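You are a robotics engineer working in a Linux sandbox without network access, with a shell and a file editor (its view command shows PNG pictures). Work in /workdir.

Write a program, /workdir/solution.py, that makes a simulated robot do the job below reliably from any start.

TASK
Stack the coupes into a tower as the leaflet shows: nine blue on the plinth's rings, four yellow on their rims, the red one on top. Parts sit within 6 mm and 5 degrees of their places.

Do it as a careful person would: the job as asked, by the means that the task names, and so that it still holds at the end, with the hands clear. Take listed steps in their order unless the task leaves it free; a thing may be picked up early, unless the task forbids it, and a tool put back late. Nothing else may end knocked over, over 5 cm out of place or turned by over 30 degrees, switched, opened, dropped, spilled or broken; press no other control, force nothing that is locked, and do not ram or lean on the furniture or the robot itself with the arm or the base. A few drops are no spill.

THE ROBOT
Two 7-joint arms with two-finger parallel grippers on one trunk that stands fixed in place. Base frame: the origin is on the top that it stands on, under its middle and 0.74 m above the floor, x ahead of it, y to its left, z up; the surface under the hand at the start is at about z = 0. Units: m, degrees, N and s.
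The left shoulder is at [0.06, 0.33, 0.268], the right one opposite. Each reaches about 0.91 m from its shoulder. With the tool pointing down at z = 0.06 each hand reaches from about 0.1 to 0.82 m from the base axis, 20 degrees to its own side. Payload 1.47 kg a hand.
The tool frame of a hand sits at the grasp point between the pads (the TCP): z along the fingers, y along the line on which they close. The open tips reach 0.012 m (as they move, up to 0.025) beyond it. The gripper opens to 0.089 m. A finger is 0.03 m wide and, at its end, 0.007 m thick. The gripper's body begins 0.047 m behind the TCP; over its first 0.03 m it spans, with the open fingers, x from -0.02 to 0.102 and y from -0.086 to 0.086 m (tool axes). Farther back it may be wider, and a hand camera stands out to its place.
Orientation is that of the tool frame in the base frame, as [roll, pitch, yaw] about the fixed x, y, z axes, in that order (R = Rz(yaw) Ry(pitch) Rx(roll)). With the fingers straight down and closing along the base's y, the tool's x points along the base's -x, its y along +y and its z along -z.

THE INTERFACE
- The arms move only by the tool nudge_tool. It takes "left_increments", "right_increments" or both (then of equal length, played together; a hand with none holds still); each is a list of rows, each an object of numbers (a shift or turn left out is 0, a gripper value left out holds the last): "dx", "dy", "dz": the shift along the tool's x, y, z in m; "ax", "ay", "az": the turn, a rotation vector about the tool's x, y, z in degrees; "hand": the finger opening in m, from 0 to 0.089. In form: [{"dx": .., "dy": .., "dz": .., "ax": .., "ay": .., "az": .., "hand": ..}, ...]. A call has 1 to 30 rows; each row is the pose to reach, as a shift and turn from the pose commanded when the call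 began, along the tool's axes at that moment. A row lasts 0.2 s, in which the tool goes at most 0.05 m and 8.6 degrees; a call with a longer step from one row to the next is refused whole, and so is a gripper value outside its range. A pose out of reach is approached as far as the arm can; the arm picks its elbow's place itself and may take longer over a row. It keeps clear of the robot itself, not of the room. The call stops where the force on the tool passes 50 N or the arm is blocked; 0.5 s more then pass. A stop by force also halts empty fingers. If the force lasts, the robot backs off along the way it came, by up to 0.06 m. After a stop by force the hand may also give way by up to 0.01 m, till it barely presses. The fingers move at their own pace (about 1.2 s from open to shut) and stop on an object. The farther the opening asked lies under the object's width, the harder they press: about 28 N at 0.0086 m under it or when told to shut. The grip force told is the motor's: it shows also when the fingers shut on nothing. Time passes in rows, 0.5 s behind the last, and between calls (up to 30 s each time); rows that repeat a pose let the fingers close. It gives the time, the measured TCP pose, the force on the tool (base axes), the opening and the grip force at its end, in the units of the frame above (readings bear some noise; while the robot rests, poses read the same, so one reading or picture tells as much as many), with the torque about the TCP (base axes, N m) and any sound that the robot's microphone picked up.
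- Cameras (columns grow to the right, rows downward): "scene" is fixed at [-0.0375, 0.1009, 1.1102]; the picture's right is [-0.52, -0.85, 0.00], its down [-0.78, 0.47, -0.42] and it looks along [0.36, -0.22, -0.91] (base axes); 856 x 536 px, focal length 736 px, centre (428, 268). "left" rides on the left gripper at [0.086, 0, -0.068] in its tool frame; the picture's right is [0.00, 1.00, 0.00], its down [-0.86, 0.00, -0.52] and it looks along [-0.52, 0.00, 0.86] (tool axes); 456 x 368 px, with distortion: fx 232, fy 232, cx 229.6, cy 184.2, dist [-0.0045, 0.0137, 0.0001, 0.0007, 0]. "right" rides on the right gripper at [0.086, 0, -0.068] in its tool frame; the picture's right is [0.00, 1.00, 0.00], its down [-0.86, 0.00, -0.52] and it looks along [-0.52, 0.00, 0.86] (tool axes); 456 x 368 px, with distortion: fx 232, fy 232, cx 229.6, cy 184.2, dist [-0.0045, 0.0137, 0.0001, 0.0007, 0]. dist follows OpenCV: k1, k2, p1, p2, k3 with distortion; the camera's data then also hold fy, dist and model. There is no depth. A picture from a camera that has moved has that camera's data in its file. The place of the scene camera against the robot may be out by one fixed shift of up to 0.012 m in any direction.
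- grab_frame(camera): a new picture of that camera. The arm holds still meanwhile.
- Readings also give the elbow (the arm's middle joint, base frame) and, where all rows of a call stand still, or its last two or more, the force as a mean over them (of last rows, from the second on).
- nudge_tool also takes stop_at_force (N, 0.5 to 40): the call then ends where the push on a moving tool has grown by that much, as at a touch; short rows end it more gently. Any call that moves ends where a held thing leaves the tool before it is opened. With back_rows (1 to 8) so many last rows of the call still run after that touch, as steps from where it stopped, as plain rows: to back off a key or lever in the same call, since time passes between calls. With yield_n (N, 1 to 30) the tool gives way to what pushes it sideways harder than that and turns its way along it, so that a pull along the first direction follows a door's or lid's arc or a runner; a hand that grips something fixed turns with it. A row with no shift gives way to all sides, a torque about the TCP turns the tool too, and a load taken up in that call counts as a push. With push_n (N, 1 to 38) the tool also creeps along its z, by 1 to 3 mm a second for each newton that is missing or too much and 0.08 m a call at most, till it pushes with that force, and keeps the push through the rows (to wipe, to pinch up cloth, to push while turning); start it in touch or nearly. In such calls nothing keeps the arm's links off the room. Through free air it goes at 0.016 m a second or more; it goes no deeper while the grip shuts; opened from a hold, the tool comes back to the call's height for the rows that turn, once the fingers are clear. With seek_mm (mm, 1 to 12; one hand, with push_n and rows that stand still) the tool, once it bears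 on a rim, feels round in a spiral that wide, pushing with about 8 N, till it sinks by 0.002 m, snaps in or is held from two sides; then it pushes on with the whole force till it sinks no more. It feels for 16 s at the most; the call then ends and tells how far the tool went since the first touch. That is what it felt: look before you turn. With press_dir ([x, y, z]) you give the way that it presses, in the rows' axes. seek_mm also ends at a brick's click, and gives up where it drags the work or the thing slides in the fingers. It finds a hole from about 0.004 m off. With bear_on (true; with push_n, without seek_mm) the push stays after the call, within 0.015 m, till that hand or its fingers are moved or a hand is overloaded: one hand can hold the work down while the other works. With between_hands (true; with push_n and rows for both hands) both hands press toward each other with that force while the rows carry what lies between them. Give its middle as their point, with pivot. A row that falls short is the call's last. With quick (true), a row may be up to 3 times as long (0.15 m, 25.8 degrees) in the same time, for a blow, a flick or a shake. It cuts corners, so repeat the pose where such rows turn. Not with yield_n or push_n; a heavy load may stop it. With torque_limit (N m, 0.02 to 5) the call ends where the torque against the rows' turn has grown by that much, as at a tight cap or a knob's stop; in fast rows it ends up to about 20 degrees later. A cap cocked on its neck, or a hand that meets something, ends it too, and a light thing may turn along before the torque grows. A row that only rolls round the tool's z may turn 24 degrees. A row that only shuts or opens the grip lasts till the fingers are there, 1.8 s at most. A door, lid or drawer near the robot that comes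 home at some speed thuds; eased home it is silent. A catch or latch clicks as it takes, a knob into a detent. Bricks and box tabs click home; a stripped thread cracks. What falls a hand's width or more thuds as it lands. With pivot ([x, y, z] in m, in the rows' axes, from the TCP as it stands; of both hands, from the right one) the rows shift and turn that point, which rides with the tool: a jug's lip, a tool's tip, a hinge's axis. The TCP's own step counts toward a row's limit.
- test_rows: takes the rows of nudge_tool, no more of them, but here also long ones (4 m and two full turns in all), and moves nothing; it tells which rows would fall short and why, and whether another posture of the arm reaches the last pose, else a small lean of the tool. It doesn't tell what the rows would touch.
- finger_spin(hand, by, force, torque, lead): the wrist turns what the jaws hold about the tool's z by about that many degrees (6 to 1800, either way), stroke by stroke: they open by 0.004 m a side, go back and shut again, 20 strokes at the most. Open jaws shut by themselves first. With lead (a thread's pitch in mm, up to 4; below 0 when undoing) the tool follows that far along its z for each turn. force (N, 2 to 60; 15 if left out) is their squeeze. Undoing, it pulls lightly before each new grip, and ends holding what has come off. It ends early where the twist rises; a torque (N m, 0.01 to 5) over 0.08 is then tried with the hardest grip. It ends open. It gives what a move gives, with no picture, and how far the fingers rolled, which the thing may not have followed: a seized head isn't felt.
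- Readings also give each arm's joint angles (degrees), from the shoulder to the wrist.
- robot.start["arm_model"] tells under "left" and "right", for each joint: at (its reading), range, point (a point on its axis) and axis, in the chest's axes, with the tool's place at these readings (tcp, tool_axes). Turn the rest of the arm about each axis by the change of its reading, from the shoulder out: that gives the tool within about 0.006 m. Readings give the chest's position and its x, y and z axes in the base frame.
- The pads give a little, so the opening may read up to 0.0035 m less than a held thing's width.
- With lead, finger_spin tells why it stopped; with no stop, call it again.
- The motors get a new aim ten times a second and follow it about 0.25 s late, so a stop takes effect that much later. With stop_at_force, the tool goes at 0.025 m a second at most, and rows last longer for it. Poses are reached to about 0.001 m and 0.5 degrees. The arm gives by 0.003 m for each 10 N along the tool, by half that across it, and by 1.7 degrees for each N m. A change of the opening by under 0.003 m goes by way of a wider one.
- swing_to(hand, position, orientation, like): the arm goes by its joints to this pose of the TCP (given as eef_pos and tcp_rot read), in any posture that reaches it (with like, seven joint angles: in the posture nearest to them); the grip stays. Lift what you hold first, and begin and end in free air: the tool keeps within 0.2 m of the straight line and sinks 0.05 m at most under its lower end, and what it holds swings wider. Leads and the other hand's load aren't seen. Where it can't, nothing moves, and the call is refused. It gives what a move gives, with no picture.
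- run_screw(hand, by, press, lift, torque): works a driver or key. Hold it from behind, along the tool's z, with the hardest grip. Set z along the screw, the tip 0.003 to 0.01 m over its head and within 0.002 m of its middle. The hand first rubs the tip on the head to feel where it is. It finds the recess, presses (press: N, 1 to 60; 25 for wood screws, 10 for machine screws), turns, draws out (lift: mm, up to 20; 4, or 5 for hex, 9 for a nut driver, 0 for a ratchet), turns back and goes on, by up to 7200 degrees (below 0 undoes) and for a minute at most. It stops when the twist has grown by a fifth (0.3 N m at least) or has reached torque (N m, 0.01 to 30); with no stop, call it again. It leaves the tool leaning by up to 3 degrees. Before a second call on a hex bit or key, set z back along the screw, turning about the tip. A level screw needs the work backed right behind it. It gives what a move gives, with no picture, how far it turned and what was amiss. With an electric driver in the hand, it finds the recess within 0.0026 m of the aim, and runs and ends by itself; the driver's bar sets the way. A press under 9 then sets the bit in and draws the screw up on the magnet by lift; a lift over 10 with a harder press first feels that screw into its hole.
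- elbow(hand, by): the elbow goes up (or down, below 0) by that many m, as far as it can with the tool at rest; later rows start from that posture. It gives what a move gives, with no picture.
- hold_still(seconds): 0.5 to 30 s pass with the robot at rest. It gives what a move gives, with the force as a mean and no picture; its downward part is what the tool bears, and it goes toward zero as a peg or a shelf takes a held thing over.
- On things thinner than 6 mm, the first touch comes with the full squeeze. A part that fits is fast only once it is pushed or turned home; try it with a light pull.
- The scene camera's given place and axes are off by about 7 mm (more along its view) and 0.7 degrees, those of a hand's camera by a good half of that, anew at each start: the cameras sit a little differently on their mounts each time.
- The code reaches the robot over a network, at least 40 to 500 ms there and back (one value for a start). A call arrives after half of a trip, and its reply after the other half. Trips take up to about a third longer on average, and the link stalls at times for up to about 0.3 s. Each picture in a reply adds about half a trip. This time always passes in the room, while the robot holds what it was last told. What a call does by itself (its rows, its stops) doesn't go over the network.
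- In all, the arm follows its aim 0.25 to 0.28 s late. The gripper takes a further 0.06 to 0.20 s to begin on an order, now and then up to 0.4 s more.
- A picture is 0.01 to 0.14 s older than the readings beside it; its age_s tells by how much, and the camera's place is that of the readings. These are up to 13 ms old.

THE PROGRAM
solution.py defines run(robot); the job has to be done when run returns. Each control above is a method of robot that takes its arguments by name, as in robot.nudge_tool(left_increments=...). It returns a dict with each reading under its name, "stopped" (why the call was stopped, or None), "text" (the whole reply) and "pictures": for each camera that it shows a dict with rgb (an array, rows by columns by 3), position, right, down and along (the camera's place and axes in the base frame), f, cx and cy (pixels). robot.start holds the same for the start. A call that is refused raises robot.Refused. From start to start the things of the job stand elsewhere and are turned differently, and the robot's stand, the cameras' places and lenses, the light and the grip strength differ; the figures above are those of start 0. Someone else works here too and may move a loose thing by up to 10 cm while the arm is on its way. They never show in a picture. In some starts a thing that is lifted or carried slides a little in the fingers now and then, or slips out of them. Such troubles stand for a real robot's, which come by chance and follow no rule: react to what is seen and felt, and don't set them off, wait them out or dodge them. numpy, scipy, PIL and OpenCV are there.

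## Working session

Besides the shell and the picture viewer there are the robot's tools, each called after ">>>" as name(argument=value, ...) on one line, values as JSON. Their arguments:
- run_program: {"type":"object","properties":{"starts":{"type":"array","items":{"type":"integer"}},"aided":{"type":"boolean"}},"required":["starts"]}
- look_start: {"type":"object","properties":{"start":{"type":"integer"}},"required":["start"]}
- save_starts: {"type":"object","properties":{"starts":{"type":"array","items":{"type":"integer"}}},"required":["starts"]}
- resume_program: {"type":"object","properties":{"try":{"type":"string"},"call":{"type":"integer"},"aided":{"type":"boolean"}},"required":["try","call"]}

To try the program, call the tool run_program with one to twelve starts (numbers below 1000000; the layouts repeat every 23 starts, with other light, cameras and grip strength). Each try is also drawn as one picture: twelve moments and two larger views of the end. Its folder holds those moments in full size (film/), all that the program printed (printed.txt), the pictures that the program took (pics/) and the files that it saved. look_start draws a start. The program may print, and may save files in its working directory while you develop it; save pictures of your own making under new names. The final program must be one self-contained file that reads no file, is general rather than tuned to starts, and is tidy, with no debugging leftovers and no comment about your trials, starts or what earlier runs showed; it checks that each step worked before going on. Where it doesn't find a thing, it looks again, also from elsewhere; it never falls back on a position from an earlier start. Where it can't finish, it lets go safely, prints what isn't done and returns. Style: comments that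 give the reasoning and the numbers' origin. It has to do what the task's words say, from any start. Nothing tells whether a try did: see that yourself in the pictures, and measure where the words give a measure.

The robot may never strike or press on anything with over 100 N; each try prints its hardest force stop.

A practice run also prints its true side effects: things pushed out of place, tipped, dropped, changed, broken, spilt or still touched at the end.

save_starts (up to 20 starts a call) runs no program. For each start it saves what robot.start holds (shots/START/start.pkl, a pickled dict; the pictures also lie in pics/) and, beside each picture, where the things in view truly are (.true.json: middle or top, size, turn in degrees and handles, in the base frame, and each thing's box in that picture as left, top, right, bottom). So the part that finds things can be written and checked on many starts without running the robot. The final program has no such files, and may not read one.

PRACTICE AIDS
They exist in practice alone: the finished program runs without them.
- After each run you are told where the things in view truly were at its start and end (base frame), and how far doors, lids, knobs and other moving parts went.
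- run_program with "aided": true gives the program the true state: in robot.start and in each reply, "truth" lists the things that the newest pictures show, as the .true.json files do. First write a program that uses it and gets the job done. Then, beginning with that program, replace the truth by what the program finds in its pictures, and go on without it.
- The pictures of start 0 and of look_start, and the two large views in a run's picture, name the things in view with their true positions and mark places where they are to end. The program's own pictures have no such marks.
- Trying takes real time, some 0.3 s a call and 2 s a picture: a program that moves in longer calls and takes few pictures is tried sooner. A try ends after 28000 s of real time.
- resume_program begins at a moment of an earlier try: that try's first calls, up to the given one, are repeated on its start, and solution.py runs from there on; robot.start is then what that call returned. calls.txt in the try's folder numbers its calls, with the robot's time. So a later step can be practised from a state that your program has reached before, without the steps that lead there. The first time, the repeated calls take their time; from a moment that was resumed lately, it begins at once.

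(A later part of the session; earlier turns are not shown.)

>>> run_program(starts=[7,9,12,17,37,61,27,14,56,60,50,185], aided=true)

```text
start 7: the program ran to its end; ended at 1048 s after 555 calls; force stops 0; side effects: none; picture: runs/020_start7/film.png
truly, at the start (base frame, m): slate plinth middle [0.296, 0.007, 0.006], turned -92.0 degrees; blue coupe middle [0.467, 0.113, 0.039], turned -104.0 degrees; blue coupe middle [0.08, -0.139, 0.039], turned -11.0 degrees; blue coupe middle [0.277, -0.42, 0.039], turned -30.0 degrees; blue coupe middle [0.244, 0.392, 0.039], turned -115.0 degrees; blue coupe middle [0.228, -0.223, 0.039], turned -81.0 degrees; blue coupe middle [0.415, 0.39, 0.039], turned -2.0 degrees; blue coupe middle [0.478, -0.445, 0.039], turned -165.0 degrees; blue coupe middle [0.12, 0.071, 0.039], turned -137.0 degrees; blue coupe middle [0.302, -0.321, 0.039], turned -11.0 degrees; yellow coupe middle [0.27, 0.297, 0.039], turned 179.0 degrees; yellow coupe middle [0.35, -0.174, 0.039], turned -169.0 degrees; yellow coupe middle [0.399, 0.232, 0.039], turned 43.0 degrees; yellow coupe middle [0.38, -0.27, 0.039], turned -176.0 degrees; red coupe middle [0.511, 0.331, 0.039], turned 36.0 degrees; leaflet middle [0.624, -0.004, 0.133], turned -90.0 degrees
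truly, at the end (base frame, m): slate plinth middle [0.296, 0.007, 0.006], turned -92.0 degrees; blue coupe middle [0.295, 0.006, 0.051], turned -123.0 degrees; blue coupe middle [0.293, -0.058, 0.051], turned 70.0 degrees; blue coupe middle [0.231, 0.007, 0.051], turned 55.0 degrees; blue coupe middle [0.296, 0.068, 0.051], turned 165.0 degrees; blue coupe middle [0.359, 0.065, 0.051], turned -55.0 degrees; blue coupe middle [0.357, 0.002, 0.051], turned 30.0 degrees; blue coupe middle [0.234, 0.069, 0.051], turned -92.0 degrees; blue coupe middle [0.355, -0.059, 0.051], turned -122.0 degrees; blue coupe middle [0.231, -0.055, 0.051], turned 29.0 degrees; yellow coupe middle [0.326, -0.027, 0.129], turned 136.0 degrees; yellow coupe middle [0.266, 0.039, 0.129], turned -149.0 degrees; yellow coupe middle [0.326, 0.036, 0.129], turned 73.0 degrees; yellow coupe middle [0.265, -0.024, 0.129], turned -167.0 degrees; red coupe middle [0.296, 0.006, 0.207], turned -42.0 degrees
Trouble: the coupe is not where it was let go.
The tower stands.

start 9: the program ran to its end; ended at 890 s after 466 calls; force stops 0; side effects: none; picture: runs/020_start9/film.png
truly, at the start (base frame, m): slate plinth middle [0.295, 0.0, 0.006], turned -90.0 degrees; blue coupe middle [0.228, 0.168, 0.039], turned -94.0 degrees; blue coupe middle [0.46, -0.031, 0.039], turned -175.0 degrees; blue coupe middle [0.369, -0.393, 0.039], turned 92.0 degrees; blue coupe middle [0.239, 0.257, 0.039], turned 128.0 degrees; blue coupe middle [0.491, -0.327, 0.039], turned 135.0 degrees; blue coupe middle [0.286, 0.43, 0.039], turned -150.0 degrees; blue coupe middle [0.157, -0.423, 0.039], turned -26.0 degrees; blue coupe middle [0.426, 0.194, 0.039], turned -73.0 degrees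; blue coupe middle [0.209, -0.297, 0.039], turned 64.0 degrees; yellow coupe middle [0.106, 0.214, 0.039], turned -147.0 degrees; yellow coupe middle [0.347, -0.23, 0.039], turned -21.0 degrees; yellow coupe middle [0.317, 0.162, 0.039], turned 35.0 degrees; yellow coupe middle [0.137, -0.043, 0.039], turned 81.0 degrees; red coupe middle [0.396, 0.338, 0.039], turned 82.0 degrees; leaflet middle [0.614, -0.005, 0.133], turned -89.0 degrees
truly, at the end (base frame, m): slate plinth middle [0.295, 0.0, 0.006], turned -90.0 degrees; blue coupe middle [0.293, 0.001, 0.051], turned -95.0 degrees; blue coupe middle [0.234, 0.063, 0.051], turned -151.0 degrees; blue coupe middle [0.356, 0.063, 0.051], turned 149.0 degrees; blue coupe middle [0.355, -0.06, 0.051], turned 87.0 degrees; blue coupe middle [0.294, 0.063, 0.051], turned -165.0 degrees; blue coupe middle [0.231, -0.063, 0.051], turned 142.0 degrees; blue coupe middle [0.233, 0.0, 0.051], turned 78.0 degrees; blue coupe middle [0.355, 0.002, 0.051], turned -97.0 degrees; blue coupe middle [0.294, -0.061, 0.051], turned 21.0 degrees; yellow coupe middle [0.325, -0.03, 0.129], turned -92.0 degrees; yellow coupe middle [0.326, 0.031, 0.129], turned 106.0 degrees; yellow coupe middle [0.264, -0.029, 0.129], turned 39.0 degrees; yellow coupe middle [0.264, 0.032, 0.129], turned 7.0 degrees; red coupe middle [0.295, 0.0, 0.207], turned 20.0 degrees
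The tower stands.

start 12: the program ran to its end; ended at 675 s after 449 calls; force stops 0; side effects: none; picture: runs/020_start12/film.png
truly, at the start (base frame, m): slate plinth middle [0.295, -0.2, 0.006], turned -90.0 degrees; blue coupe middle [0.268, 0.039, 0.039], turned -10.0 degrees; blue coupe middle [0.216, -0.386, 0.039], turned 29.0 degrees; blue coupe middle [0.527, 0.091, 0.039], turned 4.0 degrees; blue coupe middle [0.398, -0.355, 0.039], turned 82.0 degrees; blue coupe middle [0.314, 0.164, 0.039], turned 114.0 degrees; blue coupe middle [0.312, -0.472, 0.039], turned -98.0 degrees; blue coupe middle [0.184, 0.16, 0.039], turned 105.0 degrees; blue coupe middle [0.407, -0.482, 0.039], turned 73.0 degrees; yellow coupe middle [0.159, -0.022, 0.039], turned 25.0 degrees; yellow coupe middle [0.46, -0.126, 0.039], turned 179.0 degrees; yellow coupe middle [0.428, 0.136, 0.039], turned -172.0 degrees; yellow coupe middle [0.467, -0.25, 0.039], turned -4.0 degrees; red coupe middle [0.377, -0.02, 0.039], turned 90.0 degrees; leaflet middle [0.619, -0.19, 0.133], turned -92.0 degrees
truly, at the end (base frame, m): slate plinth middle [0.295, -0.2, 0.006], turned -90.0 degrees; blue coupe middle [0.356, -0.197, 0.051], turned -35.0 degrees; blue coupe middle [0.232, -0.199, 0.051], turned -82.0 degrees; blue coupe middle [0.295, -0.199, 0.051], turned 82.0 degrees; blue coupe middle [0.294, -0.26, 0.051], turned -30.0 degrees; blue coupe middle [0.233, -0.137, 0.051], turned 131.0 degrees; blue coupe middle [0.233, -0.261, 0.051], turned 73.0 degrees; blue coupe middle [0.294, -0.136, 0.051], turned -28.0 degrees; blue coupe middle [0.357, -0.26, 0.051], turned 15.0 degrees; blue coupe middle [0.356, -0.136, 0.051], turned 127.0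 degrees; yellow coupe middle [0.327, -0.167, 0.129], turned -21.0 degrees; yellow coupe middle [0.263, -0.167, 0.129], turned 167.0 degrees; yellow coupe middle [0.325, -0.229, 0.129], turned 171.0 degrees; yellow coupe middle [0.264, -0.23, 0.129], turned -164.0 degrees; red coupe middle [0.295, -0.198, 0.207], turned -59.0 degrees
The tower stands.

start 17: the program ran to its end; ended at 683 s after 448 calls; force stops 0; side effects: none; picture: runs/020_start17/film.png
truly, at the start (base frame, m): slate plinth middle [0.383, -0.004, 0.006], turned 90.0 degrees; blue coupe middle [0.204, 0.182, 0.039], turned 166.0 degrees; blue coupe middle [0.086, -0.23, 0.039], turned -54.0 degrees; blue coupe middle [0.139, -0.045, 0.039], turned 74.0 degrees; blue coupe middle [0.296, 0.213, 0.039], turned 57.0 degrees; blue coupe middle [0.445, -0.185, 0.039], turned -133.0 degrees; blue coupe middle [0.393, 0.241, 0.039], turned -109.0 degrees; blue coupe middle [0.328, -0.322, 0.039], turned -172.0 degrees; blue coupe middle [0.447, 0.349, 0.039], turned 155.0 degrees; blue coupe middle [0.35, -0.2, 0.039], turned 46.0 degrees; yellow coupe middle [0.113, 0.17, 0.039], turned -77.0 degrees; yellow coupe middle [0.423, -0.286, 0.039], turned -174.0 degrees; yellow coupe middle [0.308, 0.37, 0.039], turned 57.0 degrees; yellow coupe middle [0.224, -0.236, 0.039], turned 155.0 degrees; red coupe middle [0.143, 0.048, 0.039], turned 60.0 degrees; leaflet middle [0.615, 0.007, 0.133], turned -91.0 degrees
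truly, at the end (base frame, m): slate plinth middle [0.383, -0.004, 0.006], turned 90.0 degrees; blue coupe middle [0.445, -0.065, 0.051], turned 122.0 degrees; blue coupe middle [0.445, 0.059, 0.051], turned -68.0 degrees; blue coupe middle [0.323, -0.003, 0.051], turned 44.0 degrees; blue coupe middle [0.445, -0.003, 0.051], turned 38.0 degrees; blue coupe middle [0.321, 0.059, 0.051], turned -124.0 degrees; blue coupe middle [0.321, -0.066, 0.051], turned -139.0 degrees; blue coupe middle [0.383, -0.003, 0.051], turned -128.0 degrees; blue coupe middle [0.382, -0.065, 0.051], turned 107.0 degrees; blue coupe middle [0.383, 0.058, 0.051], turned 82.0 degrees; yellow coupe middle [0.352, -0.035, 0.129], turned -50.0 degrees; yellow coupe middle [0.353, 0.027, 0.129], turned -89.0 degrees; yellow coupe middle [0.413, 0.028, 0.129], turned 2.0 degrees; yellow coupe middle [0.414, -0.034, 0.129], turned -176.0 degrees; red coupe middle [0.384, -0.004, 0.207], turned 74.0 degrees
The tower stands.

start 37: the program ran to its end; ended at 686 s after 416 calls; force stops 0; side effects: none; picture: runs/020_start37/film.png
truly, at the start (base frame, m): slate plinth middle [0.338, -0.103, 0.006], turned -77.0 degrees; blue coupe middle [0.322, 0.073, 0.039], turned -178.0 degrees; blue coupe middle [0.168, -0.293, 0.039], turned 166.0 degrees; blue coupe middle [0.334, 0.336, 0.039], turned 162.0 degrees; blue coupe middle [0.334, -0.469, 0.039], turned 165.0 degrees; blue coupe middle [0.13, 0.112, 0.039], turned 139.0 degrees; blue coupe middle [0.507, -0.38, 0.039], turned -111.0 degrees; blue coupe middle [0.433, 0.104, 0.039], turned 104.0 degrees; blue coupe middle [0.316, -0.345, 0.039], turned 9.0 degrees; yellow coupe middle [0.42, 0.276, 0.039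], turned 95.0 degrees; yellow coupe middle [0.088, -0.139, 0.039], turned -37.0 degrees; yellow coupe middle [0.22, 0.164, 0.039], turned 171.0 degrees; yellow coupe middle [0.44, -0.538, 0.039], turned -74.0 degrees; red coupe middle [0.164, 0.266, 0.039], turned 44.0 degrees; leaflet middle [0.619, -0.087, 0.133], turned -89.0 degrees
truly, at the end (base frame, m): slate plinth middle [0.338, -0.103, 0.006], turned -77.0 degrees; blue coupe middle [0.4, -0.086, 0.051], turned -177.0 degrees; blue coupe middle [0.264, -0.055, 0.051], turned 115.0 degrees; blue coupe middle [0.339, -0.101, 0.051], turned 5.0 degrees; blue coupe middle [0.412, -0.147, 0.051], turned 113.0 degrees; blue coupe middle [0.277, -0.116, 0.051], turned -125.0 degrees; blue coupe middle [0.353, -0.163, 0.051], turned 153.0 degrees; blue coupe middle [0.385, -0.027, 0.051], turned -61.0 degrees; blue coupe middle [0.293, -0.176, 0.051], turned 89.0 degrees; blue coupe middle [0.324, -0.042, 0.051], turned 55.0 degrees; yellow coupe middle [0.361, -0.065, 0.129], turned 42.0 degrees; yellow coupe middle [0.375, -0.125, 0.129], turned -102.0 degrees; yellow coupe middle [0.315, -0.14, 0.129], turned -174.0 degrees; yellow coupe middle [0.3, -0.078, 0.129], turned -17.0 degrees; red coupe middle [0.338, -0.102, 0.207], turned 44.0 degrees
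The tower stands.

start 61: the program ran to its end; ended at 576 s after 414 calls; force stops 0; side effects: none; picture: runs/020_start61/film.png
truly, at the start (base frame, m): slate plinth middle [0.294, -0.018, 0.006], turned -90.0 degrees; blue coupe middle [0.446, 0.195, 0.039], turned 55.0 degrees; blue coupe middle [0.33, -0.375, 0.039], turned -77.0 degrees; blue coupe middle [0.212, 0.339, 0.039], turned -96.0 degrees; blue coupe middle [0.341, -0.281, 0.039], turned 147.0 degrees; blue coupe middle [0.221, 0.196, 0.039], turned -22.0 degrees; blue coupe middle [0.461, 0.078, 0.039], turned 27.0 degrees; blue coupe middle [0.446, -0.426, 0.039], turned 180.0 degrees; yellow coupe middle [0.316, 0.244, 0.039], turned 105.0 degrees; yellow coupe middle [0.247, -0.195, 0.039], turned 121.0 degrees; yellow coupe middle [0.212, 0.444, 0.039], turned -159.0 degrees; yellow coupe middle [0.481, -0.166, 0.039], turned 173.0 degrees; red coupe middle [0.139, 0.025, 0.039], turned -165.0 degrees; leaflet middle [0.625, 0.058, 0.133], turned -90.0 degrees
truly, at the end (base frame, m): slate plinth middle [0.294, -0.018, 0.006], turned -90.0 degrees; blue coupe middle [0.232, -0.081, 0.051], turned 15.0 degrees; blue coupe middle [0.355, 0.045, 0.051], turned 124.0 degrees; blue coupe middle [0.355, -0.017, 0.051], turned -23.0 degrees; blue coupe middle [0.354, -0.079, 0.051], turned -127.0 degrees; blue coupe middle [0.294, 0.044, 0.051], turned 152.0 degrees; blue coupe middle [0.231, -0.018, 0.051], turned -41.0 degrees; blue coupe middle [0.293, -0.017, 0.051], turned -44.0 degrees; blue coupe middle [0.231, 0.044, 0.051], turned 14.0 degrees; blue coupe middle [0.294, -0.078, 0.051], turned -120.0 degrees; yellow coupe middle [0.261, -0.049, 0.129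], turned 79.0 degrees; yellow coupe middle [0.262, 0.014, 0.129], turned 26.0 degrees; yellow coupe middle [0.325, -0.048, 0.129], turned 98.0 degrees; yellow coupe middle [0.325, 0.014, 0.129], turned -149.0 degrees; red coupe middle [0.293, -0.019, 0.207], turned 121.0 degrees
The tower stands.

start 27: the program ran to its end; ended at 526 s after 350 calls; force stops 0; side effects: none; picture: runs/020_start27/film.png
truly, at the start (base frame, m): slate plinth middle [0.246, -0.003, 0.006], turned -84.0 degrees; blue coupe middle [0.309, 0.293, 0.039], turned -24.0 degrees; blue coupe middle [0.286, -0.205, 0.039], turned 10.0 degrees; blue coupe middle [0.428, -0.18, 0.039], turned 9.0 degrees; blue coupe middle [0.428, 0.427, 0.039], turned 138.0 degrees; blue coupe middle [0.439, -0.27, 0.039], turned -177.0 degrees; blue coupe middle [0.399, 0.293, 0.039], turned 88.0 degrees; blue coupe middle [0.324, -0.361, 0.039], turned 91.0 degrees; blue coupe middle [0.472, -0.397, 0.039], turned 74.0 degrees; yellow coupe middle [0.241, 0.401, 0.039], turned 143.0 degrees; yellow coupe middle [0.183, 0.301, 0.039], turned 67.0 degrees; yellow coupe middle [0.435, -0.065, 0.039], turned 103.0 degrees; red coupe middle [0.2, 0.212, 0.039], turned -71.0 degrees; leaflet middle [0.614, -0.018, 0.133], turned -89.0 degrees
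truly, at the end (base frame, m): slate plinth middle [0.246, -0.003, 0.006], turned -84.0 degrees; blue coupe middle [0.184, -0.01, 0.051], turned -84.0 degrees; blue coupe middle [0.3, 0.066, 0.051], turned -58.0 degrees; blue coupe middle [0.244, -0.002, 0.051], turned 53.0 degrees; blue coupe middle [0.238, 0.059, 0.051], turned 55.0 degrees; blue coupe middle [0.305, 0.005, 0.051], turned -135.0 degrees; blue coupe middle [0.191, -0.072, 0.051], turned 26.0 degrees; blue coupe middle [0.251, -0.063, 0.051], turned 149.0 degrees; blue coupe middle [0.176, 0.051, 0.051], turned -37.0 degrees; blue coupe middle [0.313, -0.057, 0.051], turned 133.0 degrees; yellow coupe middle [0.272, 0.03, 0.129], turned 127.0 degrees; yellow coupe middle [0.217, -0.038, 0.129], turned 66.0 degrees; yellow coupe middle [0.279, -0.03, 0.129], turned 41.0 degrees; yellow coupe middle [0.211, 0.025, 0.129], turned 133.0 degrees; red coupe middle [0.244, -0.003, 0.207], turned -96.0 degrees
The tower stands.

start 14: the program ran to its end; ended at 750 s after 504 calls; force stops 0; side effects: none; picture: runs/020_start14/film.png
truly, at the start (base frame, m): slate plinth middle [0.338, -0.103, 0.006], turned -77.0 degrees; blue coupe middle [0.322, 0.073, 0.039], turned -178.0 degrees; blue coupe middle [0.168, -0.293, 0.039], turned 166.0 degrees; blue coupe middle [0.212, -0.474, 0.039], turned -82.0 degrees; blue coupe middle [0.334, 0.336, 0.039], turned 162.0 degrees; blue coupe middle [0.334, -0.469, 0.039], turned 165.0 degrees; blue coupe middle [0.13, 0.112, 0.039], turned 139.0 degrees; blue coupe middle [0.507, -0.38, 0.039], turned -111.0 degrees; blue coupe middle [0.433, 0.104, 0.039], turned 104.0 degrees; blue coupe middle [0.316, -0.345, 0.039], turned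 9.0 degrees; yellow coupe middle [0.42, 0.276, 0.039], turned 95.0 degrees; yellow coupe middle [0.088, -0.139, 0.039], turned -37.0 degrees; yellow coupe middle [0.22, 0.164, 0.039], turned 171.0 degrees; yellow coupe middle [0.44, -0.538, 0.039], turned -74.0 degrees; red coupe middle [0.164, 0.266, 0.039], turned 44.0 degrees; leaflet middle [0.619, -0.087, 0.133], turned -89.0 degrees
truly, at the end (base frame, m): slate plinth middle [0.338, -0.103, 0.006], turned -77.0 degrees; blue coupe middle [0.398, -0.088, 0.051], turned -175.0 degrees; blue coupe middle [0.324, -0.041, 0.051], turned 117.0 degrees; blue coupe middle [0.338, -0.102, 0.051], turned 5.0 degrees; blue coupe middle [0.412, -0.148, 0.051], turned 129.0 degrees; blue coupe middle [0.278, -0.116, 0.051], turned -130.0 degrees; blue coupe middle [0.352, -0.162, 0.051], turned 150.0 degrees; blue coupe middle [0.384, -0.027, 0.051], turned -61.0 degrees; blue coupe middle [0.292, -0.177, 0.051], turned 103.0 degrees; blue coupe middle [0.265, -0.056, 0.051], turned 71.0 degrees; yellow coupe middle [0.375, -0.126, 0.129], turned 42.0 degrees; yellow coupe middle [0.362, -0.066, 0.129], turned -140.0 degrees; yellow coupe middle [0.315, -0.139, 0.129], turned -174.0 degrees; yellow coupe middle [0.302, -0.08, 0.129], turned -3.0 degrees; red coupe middle [0.338, -0.103, 0.207], turned 44.0 degrees
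Trouble: the blue coupe slipped out.
Trouble: the blue coupe is not where it was seen.
The tower stands.

start 56: the program ran to its end; ended at 496 s after 326 calls; force stops 0; side effects: none; picture: runs/020_start56/film.png
truly, at the start (base frame, m): slate plinth middle [0.345, -0.013, 0.006], turned 92.0 degrees; blue coupe middle [0.331, 0.332, 0.039], turned 4.0 degrees; blue coupe middle [0.044, -0.127, 0.039], turned -15.0 degrees; blue coupe middle [0.378, -0.483, 0.039], turned 157.0 degrees; blue coupe middle [0.369, 0.236, 0.039], turned 132.0 degrees; blue coupe middle [0.384, -0.211, 0.039], turned 14.0 degrees; blue coupe middle [0.215, 0.153, 0.039], turned 60.0 degrees; blue coupe middle [0.277, -0.206, 0.039], turned -76.0 degrees; blue coupe middle [0.522, 0.248, 0.039], turned 92.0 degrees; blue coupe middle [0.198, -0.363, 0.039], turned 150.0 degrees; yellow coupe middle [0.414, 0.147, 0.039], turned 163.0 degrees; yellow coupe middle [0.147, 0.0, 0.039], turned -109.0 degrees; yellow coupe middle [0.485, 0.334, 0.039], turned 61.0 degrees; yellow coupe middle [0.454, -0.381, 0.039], turned -173.0 degrees; red coupe middle [0.23, 0.247, 0.039], turned -180.0 degrees; leaflet middle [0.623, -0.08, 0.133], turned -91.0 degrees
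truly, at the end (base frame, m): slate plinth middle [0.345, -0.013, 0.006], turned 92.0 degrees; blue coupe middle [0.348, -0.074, 0.051], turned -54.0 degrees; blue coupe middle [0.405, 0.053, 0.051], turned -61.0 degrees; blue coupe middle [0.283, -0.015, 0.051], turned -130.0 degrees; blue coupe middle [0.406, -0.01, 0.051], turned 106.0 degrees; blue coupe middle [0.281, 0.047, 0.051], turned 26.0 degrees; blue coupe middle [0.343, -0.012, 0.051], turned 66.0 degrees; blue coupe middle [0.342, 0.05, 0.051], turned -44.0 degrees; blue coupe middle [0.286, -0.077, 0.051], turned 60.0 degrees; blue coupe middle [0.409, -0.072, 0.051], turned 142.0 degrees; yellow coupe middle [0.313, 0.017, 0.129], turned 73.0 degrees; yellow coupe middle [0.316, -0.044, 0.129], turned -91.0 degrees; yellow coupe middle [0.375, 0.018, 0.129], turned 3.0 degrees; yellow coupe middle [0.378, -0.042, 0.129], turned -149.0 degrees; red coupe middle [0.347, -0.013, 0.207], turned 123.0 degrees
The tower stands.

start 60: the program ran to its end; ended at 633 s after 419 calls; force stops 0; side effects: none; picture: runs/020_start60/film.png
truly, at the start (base frame, m): slate plinth middle [0.338, -0.103, 0.006], turned -77.0 degrees; blue coupe middle [0.322, 0.073, 0.039], turned -178.0 degrees; blue coupe middle [0.168, -0.293, 0.039], turned 166.0 degrees; blue coupe middle [0.334, 0.336, 0.039], turned 162.0 degrees; blue coupe middle [0.334, -0.469, 0.039], turned 165.0 degrees; blue coupe middle [0.13, 0.112, 0.039], turned 139.0 degrees; blue coupe middle [0.507, -0.38, 0.039], turned -111.0 degrees; blue coupe middle [0.433, 0.104, 0.039], turned 104.0 degrees; blue coupe middle [0.316, -0.345, 0.039], turned 9.0 degrees; yellow coupe middle [0.42, 0.276, 0.039],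 turned 95.0 degrees; yellow coupe middle [0.088, -0.139, 0.039], turned -37.0 degrees; yellow coupe middle [0.22, 0.164, 0.039], turned 171.0 degrees; yellow coupe middle [0.44, -0.538, 0.039], turned -74.0 degrees; red coupe middle [0.164, 0.266, 0.039], turned 44.0 degrees; leaflet middle [0.619, -0.087, 0.133], turned -89.0 degrees
truly, at the end (base frame, m): slate plinth middle [0.338, -0.103, 0.006], turned -77.0 degrees; blue coupe middle [0.398, -0.087, 0.051], turned -177.0 degrees; blue coupe middle [0.263, -0.055, 0.051], turned 130.0 degrees; blue coupe middle [0.338, -0.102, 0.051], turned 5.0 degrees; blue coupe middle [0.411, -0.148, 0.051], turned 114.0 degrees; blue coupe middle [0.277, -0.116, 0.051], turned -125.0 degrees; blue coupe middle [0.35, -0.162, 0.051], turned 150.0 degrees; blue coupe middle [0.385, -0.026, 0.051], turned -61.0 degrees; blue coupe middle [0.291, -0.176, 0.051], turned 103.0 degrees; blue coupe middle [0.323, -0.042, 0.051], turned 55.0 degrees; yellow coupe middle [0.361, -0.064, 0.129], turned 42.0 degrees; yellow coupe middle [0.375, -0.126, 0.129], turned -103.0 degrees; yellow coupe middle [0.316, -0.14, 0.129], turned 140.0 degrees; yellow coupe middle [0.301, -0.079, 0.129], turned -2.0 degrees; red coupe middle [0.338, -0.101, 0.207], turned 43.0 degrees
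The tower stands.

start 50: the program ran to its end; ended at 550 s after 367 calls; force stops 0; side effects: none; picture: runs/020_start50/film.png
truly, at the start (base frame, m): slate plinth middle [0.246, -0.003, 0.006], turned -84.0 degrees; blue coupe middle [0.309, 0.293, 0.039], turned -24.0 degrees; blue coupe middle [0.286, -0.205, 0.039], turned 10.0 degrees; blue coupe middle [0.428, -0.18, 0.039], turned 9.0 degrees; blue coupe middle [0.428, 0.427, 0.039], turned 138.0 degrees; blue coupe middle [0.439, -0.27, 0.039], turned -177.0 degrees; blue coupe middle [0.399, 0.293, 0.039], turned 88.0 degrees; blue coupe middle [0.324, -0.361, 0.039], turned 91.0 degrees; blue coupe middle [0.108, 0.168, 0.039], turned -42.0 degrees; blue coupe middle [0.472, -0.397, 0.039], turned 74.0 degrees; yellow coupe middle [0.241, 0.401, 0.039], turned 143.0 degrees; yellow coupe middle [0.181, -0.286, 0.039], turned 116.0 degrees; yellow coupe middle [0.183, 0.301, 0.039], turned 67.0 degrees; yellow coupe middle [0.435, -0.065, 0.039], turned 103.0 degrees; red coupe middle [0.2, 0.212, 0.039], turned -71.0 degrees; leaflet middle [0.614, -0.018, 0.133], turned -89.0 degrees
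truly, at the end (base frame, m): slate plinth middle [0.246, -0.003, 0.006], turned -84.0 degrees; blue coupe middle [0.184, -0.009, 0.051], turned -84.0 degrees; blue coupe middle [0.301, 0.064, 0.051], turned -38.0 degrees; blue coupe middle [0.245, -0.003, 0.051], turned 37.0 degrees; blue coupe middle [0.24, 0.057, 0.051], turned 55.0 degrees; blue coupe middle [0.253, -0.065, 0.051], turned -135.0 degrees; blue coupe middle [0.19, -0.07, 0.051], turned 26.0 degrees; blue coupe middle [0.306, 0.004, 0.051], turned 149.0 degrees; blue coupe middle [0.178, 0.052, 0.051], turned -38.0 degrees; blue coupe middle [0.312, -0.057, 0.051], turned 133.0 degrees; yellow coupe middle [0.273, 0.032, 0.129], turned 127.0 degrees; yellow coupe middle [0.218, -0.037, 0.129], turned 66.0 degrees; yellow coupe middle [0.279, -0.03, 0.129], turned 40.0 degrees; yellow coupe middle [0.21, 0.024, 0.129], turned 133.0 degrees; red coupe middle [0.245, -0.005, 0.207], turned -96.0 degrees
The tower stands.

start 185: the program ran to its end; ended at 673 s after 387 calls; force stops 0; side effects: none; picture: runs/020_start185/film.png
truly, at the start (base frame, m): slate plinth middle [0.254, -0.153, 0.006], turned 84.0 degrees; blue coupe middle [0.324, 0.058, 0.039], turned -152.0 degrees; blue coupe middle [0.254, -0.361, 0.039], turned 116.0 degrees; blue coupe middle [0.435, -0.676, 0.039], turned -54.0 degrees; blue coupe middle [0.153, 0.179, 0.039], turned -118.0 degrees; blue coupe middle [0.407, -0.478, 0.039], turned -48.0 degrees; blue coupe middle [0.345, 0.16, 0.039], turned 28.0 degrees; blue coupe middle [0.533, -0.539, 0.039], turned -29.0 degrees; blue coupe middle [0.444, -0.032, 0.039], turned -67.0 degrees; blue coupe middle [0.155, -0.487, 0.039],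 turned 9.0 degrees; yellow coupe middle [0.181, 0.045, 0.039], turned 25.0 degrees; yellow coupe middle [0.264, -0.602, 0.039], turned 122.0 degrees; yellow coupe middle [0.595, 0.108, 0.039], turned 73.0 degrees; yellow coupe middle [0.321, -0.45, 0.039], turned -88.0 degrees; red coupe middle [0.444, -0.135, 0.039], turned -62.0 degrees; leaflet middle [0.609, -0.217, 0.133], turned -91.0 degrees
truly, at the end (base frame, m): slate plinth middle [0.254, -0.152, 0.006], turned 84.0 degrees; blue coupe middle [0.184, -0.209, 0.051], turned -67.0 degrees; blue coupe middle [0.32, -0.097, 0.051], turned 164.0 degrees; blue coupe middle [0.314, -0.159, 0.051], turned 27.0 degrees; blue coupe middle [0.258, -0.091, 0.051], turned -24.0 degrees; blue coupe middle [0.197, -0.084, 0.051], turned 29.0 degrees; blue coupe middle [0.246, -0.216, 0.051], turned -7.0 degrees; blue coupe middle [0.253, -0.152, 0.051], turned 50.0 degrees; blue coupe middle [0.308, -0.221, 0.051], turned -90.0 degrees; blue coupe middle [0.192, -0.146, 0.051], turned 46.0 degrees; yellow coupe middle [0.226, -0.119, 0.129], turned -8.0 degrees; yellow coupe middle [0.281, -0.185, 0.129], turned -145.0 degrees; yellow coupe middle [0.287, -0.124, 0.129], turned 42.0 degrees; yellow coupe middle [0.219, -0.18, 0.129], turned -24.0 degrees; red coupe middle [0.253, -0.152, 0.207], turned -50.0 degrees
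The tower stands.
```

```bash
cd /workdir/runs; for s in 7 9 12 17; do echo "== $s"; grep -E "EXP|ROLLED|IMPASSE|TROUBLE|stray [byr]|pick .* 0\.0[23][0-9]* *\] moved|None: off.*0.028" 020_start$s/dbg.txt | cut -c1-170; done; echo; for s in 37 61 27 14 56 60 50 185; do echo "$s $(grep 'room:' 020_start$s/dbg.txt | tail -1) hints=$(grep -c hint 020_start$s/dbg.txt)"; done
```

```text
== 7
[191] None: off by [-4.   0.6  0. ] mm 0.54 left 370.5 [0.437 0.06  0.028]
[191] EXP gap to leaflet 0.089
[198] ROLLED left [0.434 0.1   0.029] [ 0.044 -0.   ]
[205]   stray yellow [0.4255 0.0903 0.026 ] 88 95
[205] EXP gap to leaflet 0.099
[212] ROLLED left [0.426 0.091 0.026] [0.044 0.004]
[219]   stray yellow [0.4397 0.0896 0.026 ] 88 96
[219] EXP gap to leaflet 0.086
[226] ROLLED left [0.44  0.09  0.026] [0.044 0.005]
[233]   stray yellow [0.4575 0.0919 0.0256] 88 95
[233] EXP gap to leaflet 0.067
[240] ROLLED left [0.458 0.092 0.026] [0.044 0.004]
[247]   stray yellow [0.4831 0.0915 0.0255] 87 95
[247] EXP done
[254] pick left yellow [0.4864 0.0524 0.0238] moved [-0.2 -0.2  0. ] gap 0.0557 28.4 twist -94 pitch 20.0
[264] None: off by [-2.1 -4.5  0. ] mm 0.39 left 520.3 [0.44  0.22  0.028]
[264] TROUBLE the coupe is not where it was let go [   0.419    0.267    0.076  171.9     11.    -106.3  ] 
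[273]   stray yellow [0.4256 0.2559 0.0263] 88 111
[308] pick right yellow [0.4403 0.2193 0.0249] moved [ 0.4 -0.3  0. ] gap 0.0546 27.5 twist -128 pitch 0.0
[323] None: off by [-0.8 -1.5  0. ] mm 0.45 right 635.7 [ 0.38  -0.41   0.028]
[348] pick right yellow [ 0.3803 -0.4078  0.028 ] moved [1.1 3.8 0. ] gap 0.0538 27.8 twist -102 pitch -44.0
== 9
[211] None: off by [ 3.8 -1.1 -0. ] mm 0.45 right 417.6 [ 0.433 -0.128  0.028]
[211] EXP skew 35
[226] pick right yellow [ 0.4376 -0.1299  0.028 ] moved [ 0.8 -0.7 -0. ] gap 0.0395 0.2 twist -72 pitch 0.0
[226] EXP failed Traceback (most recent call last):
    dbg("EXP skew", skew); job.carry_out(m); return
[236]   stray yellow [ 0.4183 -0.1611  0.0259] 87 -103
[254] pick right yellow [ 0.4271 -0.1225  0.0241] moved [-0.3  0.7  0. ] gap 0.054 27.8 twist -124 pitch 32.0
== 12
[129] TROUBLE the blue coupe is not where it was seen
[202] None: off by [ 7.5 -2.6  0. ] mm 0.64 right 317.5 [ 0.433 -0.308  0.028]
[202] EXP gap to leaflet 0.078
[209] EXP failed Traceback (most recent call last):
[217]   stray yellow [ 0.4395 -0.3466  0.0246] 88 -91
[237] pick right yellow [ 0.4402 -0.306   0.0233] moved [0.  1.6 0. ] gap 0.0543 27.8 twist -83 pitch 32.0
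== 17
[58] TROUBLE the blue coupe is not where it was seen
[202] None: off by [ 0.1 -0.7 -0. ] mm 0.55 right 320.8 [ 0.433 -0.162  0.028]
[202] EXP skew 35
[213] pick right yellow [ 0.4317 -0.1627  0.028 ] moved [-1.4  0.  -0. ] gap 0.0401 0.0 twist -69 pitch 0.0
[213] EXP failed Traceback (most recent call last):
    dbg("EXP skew", skew); job.carry_out(m); return
[223]   stray yellow [ 0.4263 -0.2009  0.0251] 89 -102
[243] pick right yellow [ 0.4337 -0.161   0.0241] moved [-0.5  1.8  0. ] gap 0.0537 28.0 twist -117 pitch 32.0

37 [39] room: leaflet [ 0.518 -0.088  3.   ] walls [-0.724  0.516] 0.93 hints=0
61 [33] room: leaflet [0.53 0.06 0.  ] walls [-0.616  0.624] 0.87 hints=3
27 [33] room: leaflet [ 0.51 -0.02  3.  ] walls [-0.62  0.62] 0.86 hints=0
14 [36] room: leaflet [ 0.518 -0.088  0.   ] walls [-0.72  0.52] 0.91 hints=2
56 [30] room: leaflet [ 0.522 -0.08   0.   ] walls [-0.672  0.568] 0.91 hints=0
60 [43] room: leaflet [ 0.518 -0.088  3.   ] walls [-0.72  0.52] 0.91 hints=1
50 [32] room: leaflet [ 0.51 -0.02  3.  ] walls [-0.624  0.616] 0.87 hints=0
185 [47] room: leaflet [ 0.522 -0.212  0.   ] walls [-0.816  0.424] 0.89 hints=0
```

```bash
cd /workdir/dev; wc -l p*.py; cat mk.sh; ls; ls /workdir/runs | tail -15
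```

```text
   571 p1_vision.py
   349 p2_arm.py
   475 p3_scene.py
   695 p4_job.py
    20 pr1.py
    18 pr2.py
    48 pr3.py
    29 pr4.py
    45 prof.py
  2250 total
#!/bin/bash
# mk.sh dbg.py: debugging build; mk.sh: final build
cd /workdir/dev
if [ -n "$1" ]; then cat p1_vision.py p2_arm.py p3_scene.py p4_job.py "$@" > ../solution.py; else cat p1_vision.py p2_arm.py p3_scene.py p4_job.py | sed '/#D$/d' > ../solution.py; fi
python3 -c "import sys; sys.path.insert(0,'/workdir'); sys.dont_write_bytecode=True; import solution"; date
all.sh
bench.py
c.py
cal.py
cmp.py
col.py
d1.py
d2.py
d3.py
d4.py
d5.py
d6.py
dbg.py
e.py
ed.py
exp1.py
exp2.py
exp3.py
exp4.py
kin.py
layouts.json
leaf.npy
leaf.py
lg.py
m0.png
m1.png
m2.png
m3.png
mk.sh
mklay.py
mock.py
o0.txt
o1.txt
old_p2.py
old_p3.py
p1_vision.py
p2_arm.py
p3_scene.py
p4_job.py
pr1.py
pr2.py
pr3.py
pr4.py
prof.py
rec.py
state.py
sum.sh
t1.py
t10.py
t11.py
t2.py
t3.py
t4.py
t5.py
t6.py
t7.py
t8.py
t9.py
v2
v3
v4
v5
v6
views.py
z.png
019_start189
019_start190
019_start191
020_start12
020_start14
020_start17
020_start185
020_start27
020_start37
020_start50
020_start56
020_start60
020_start61
020_start7
020_start9
```

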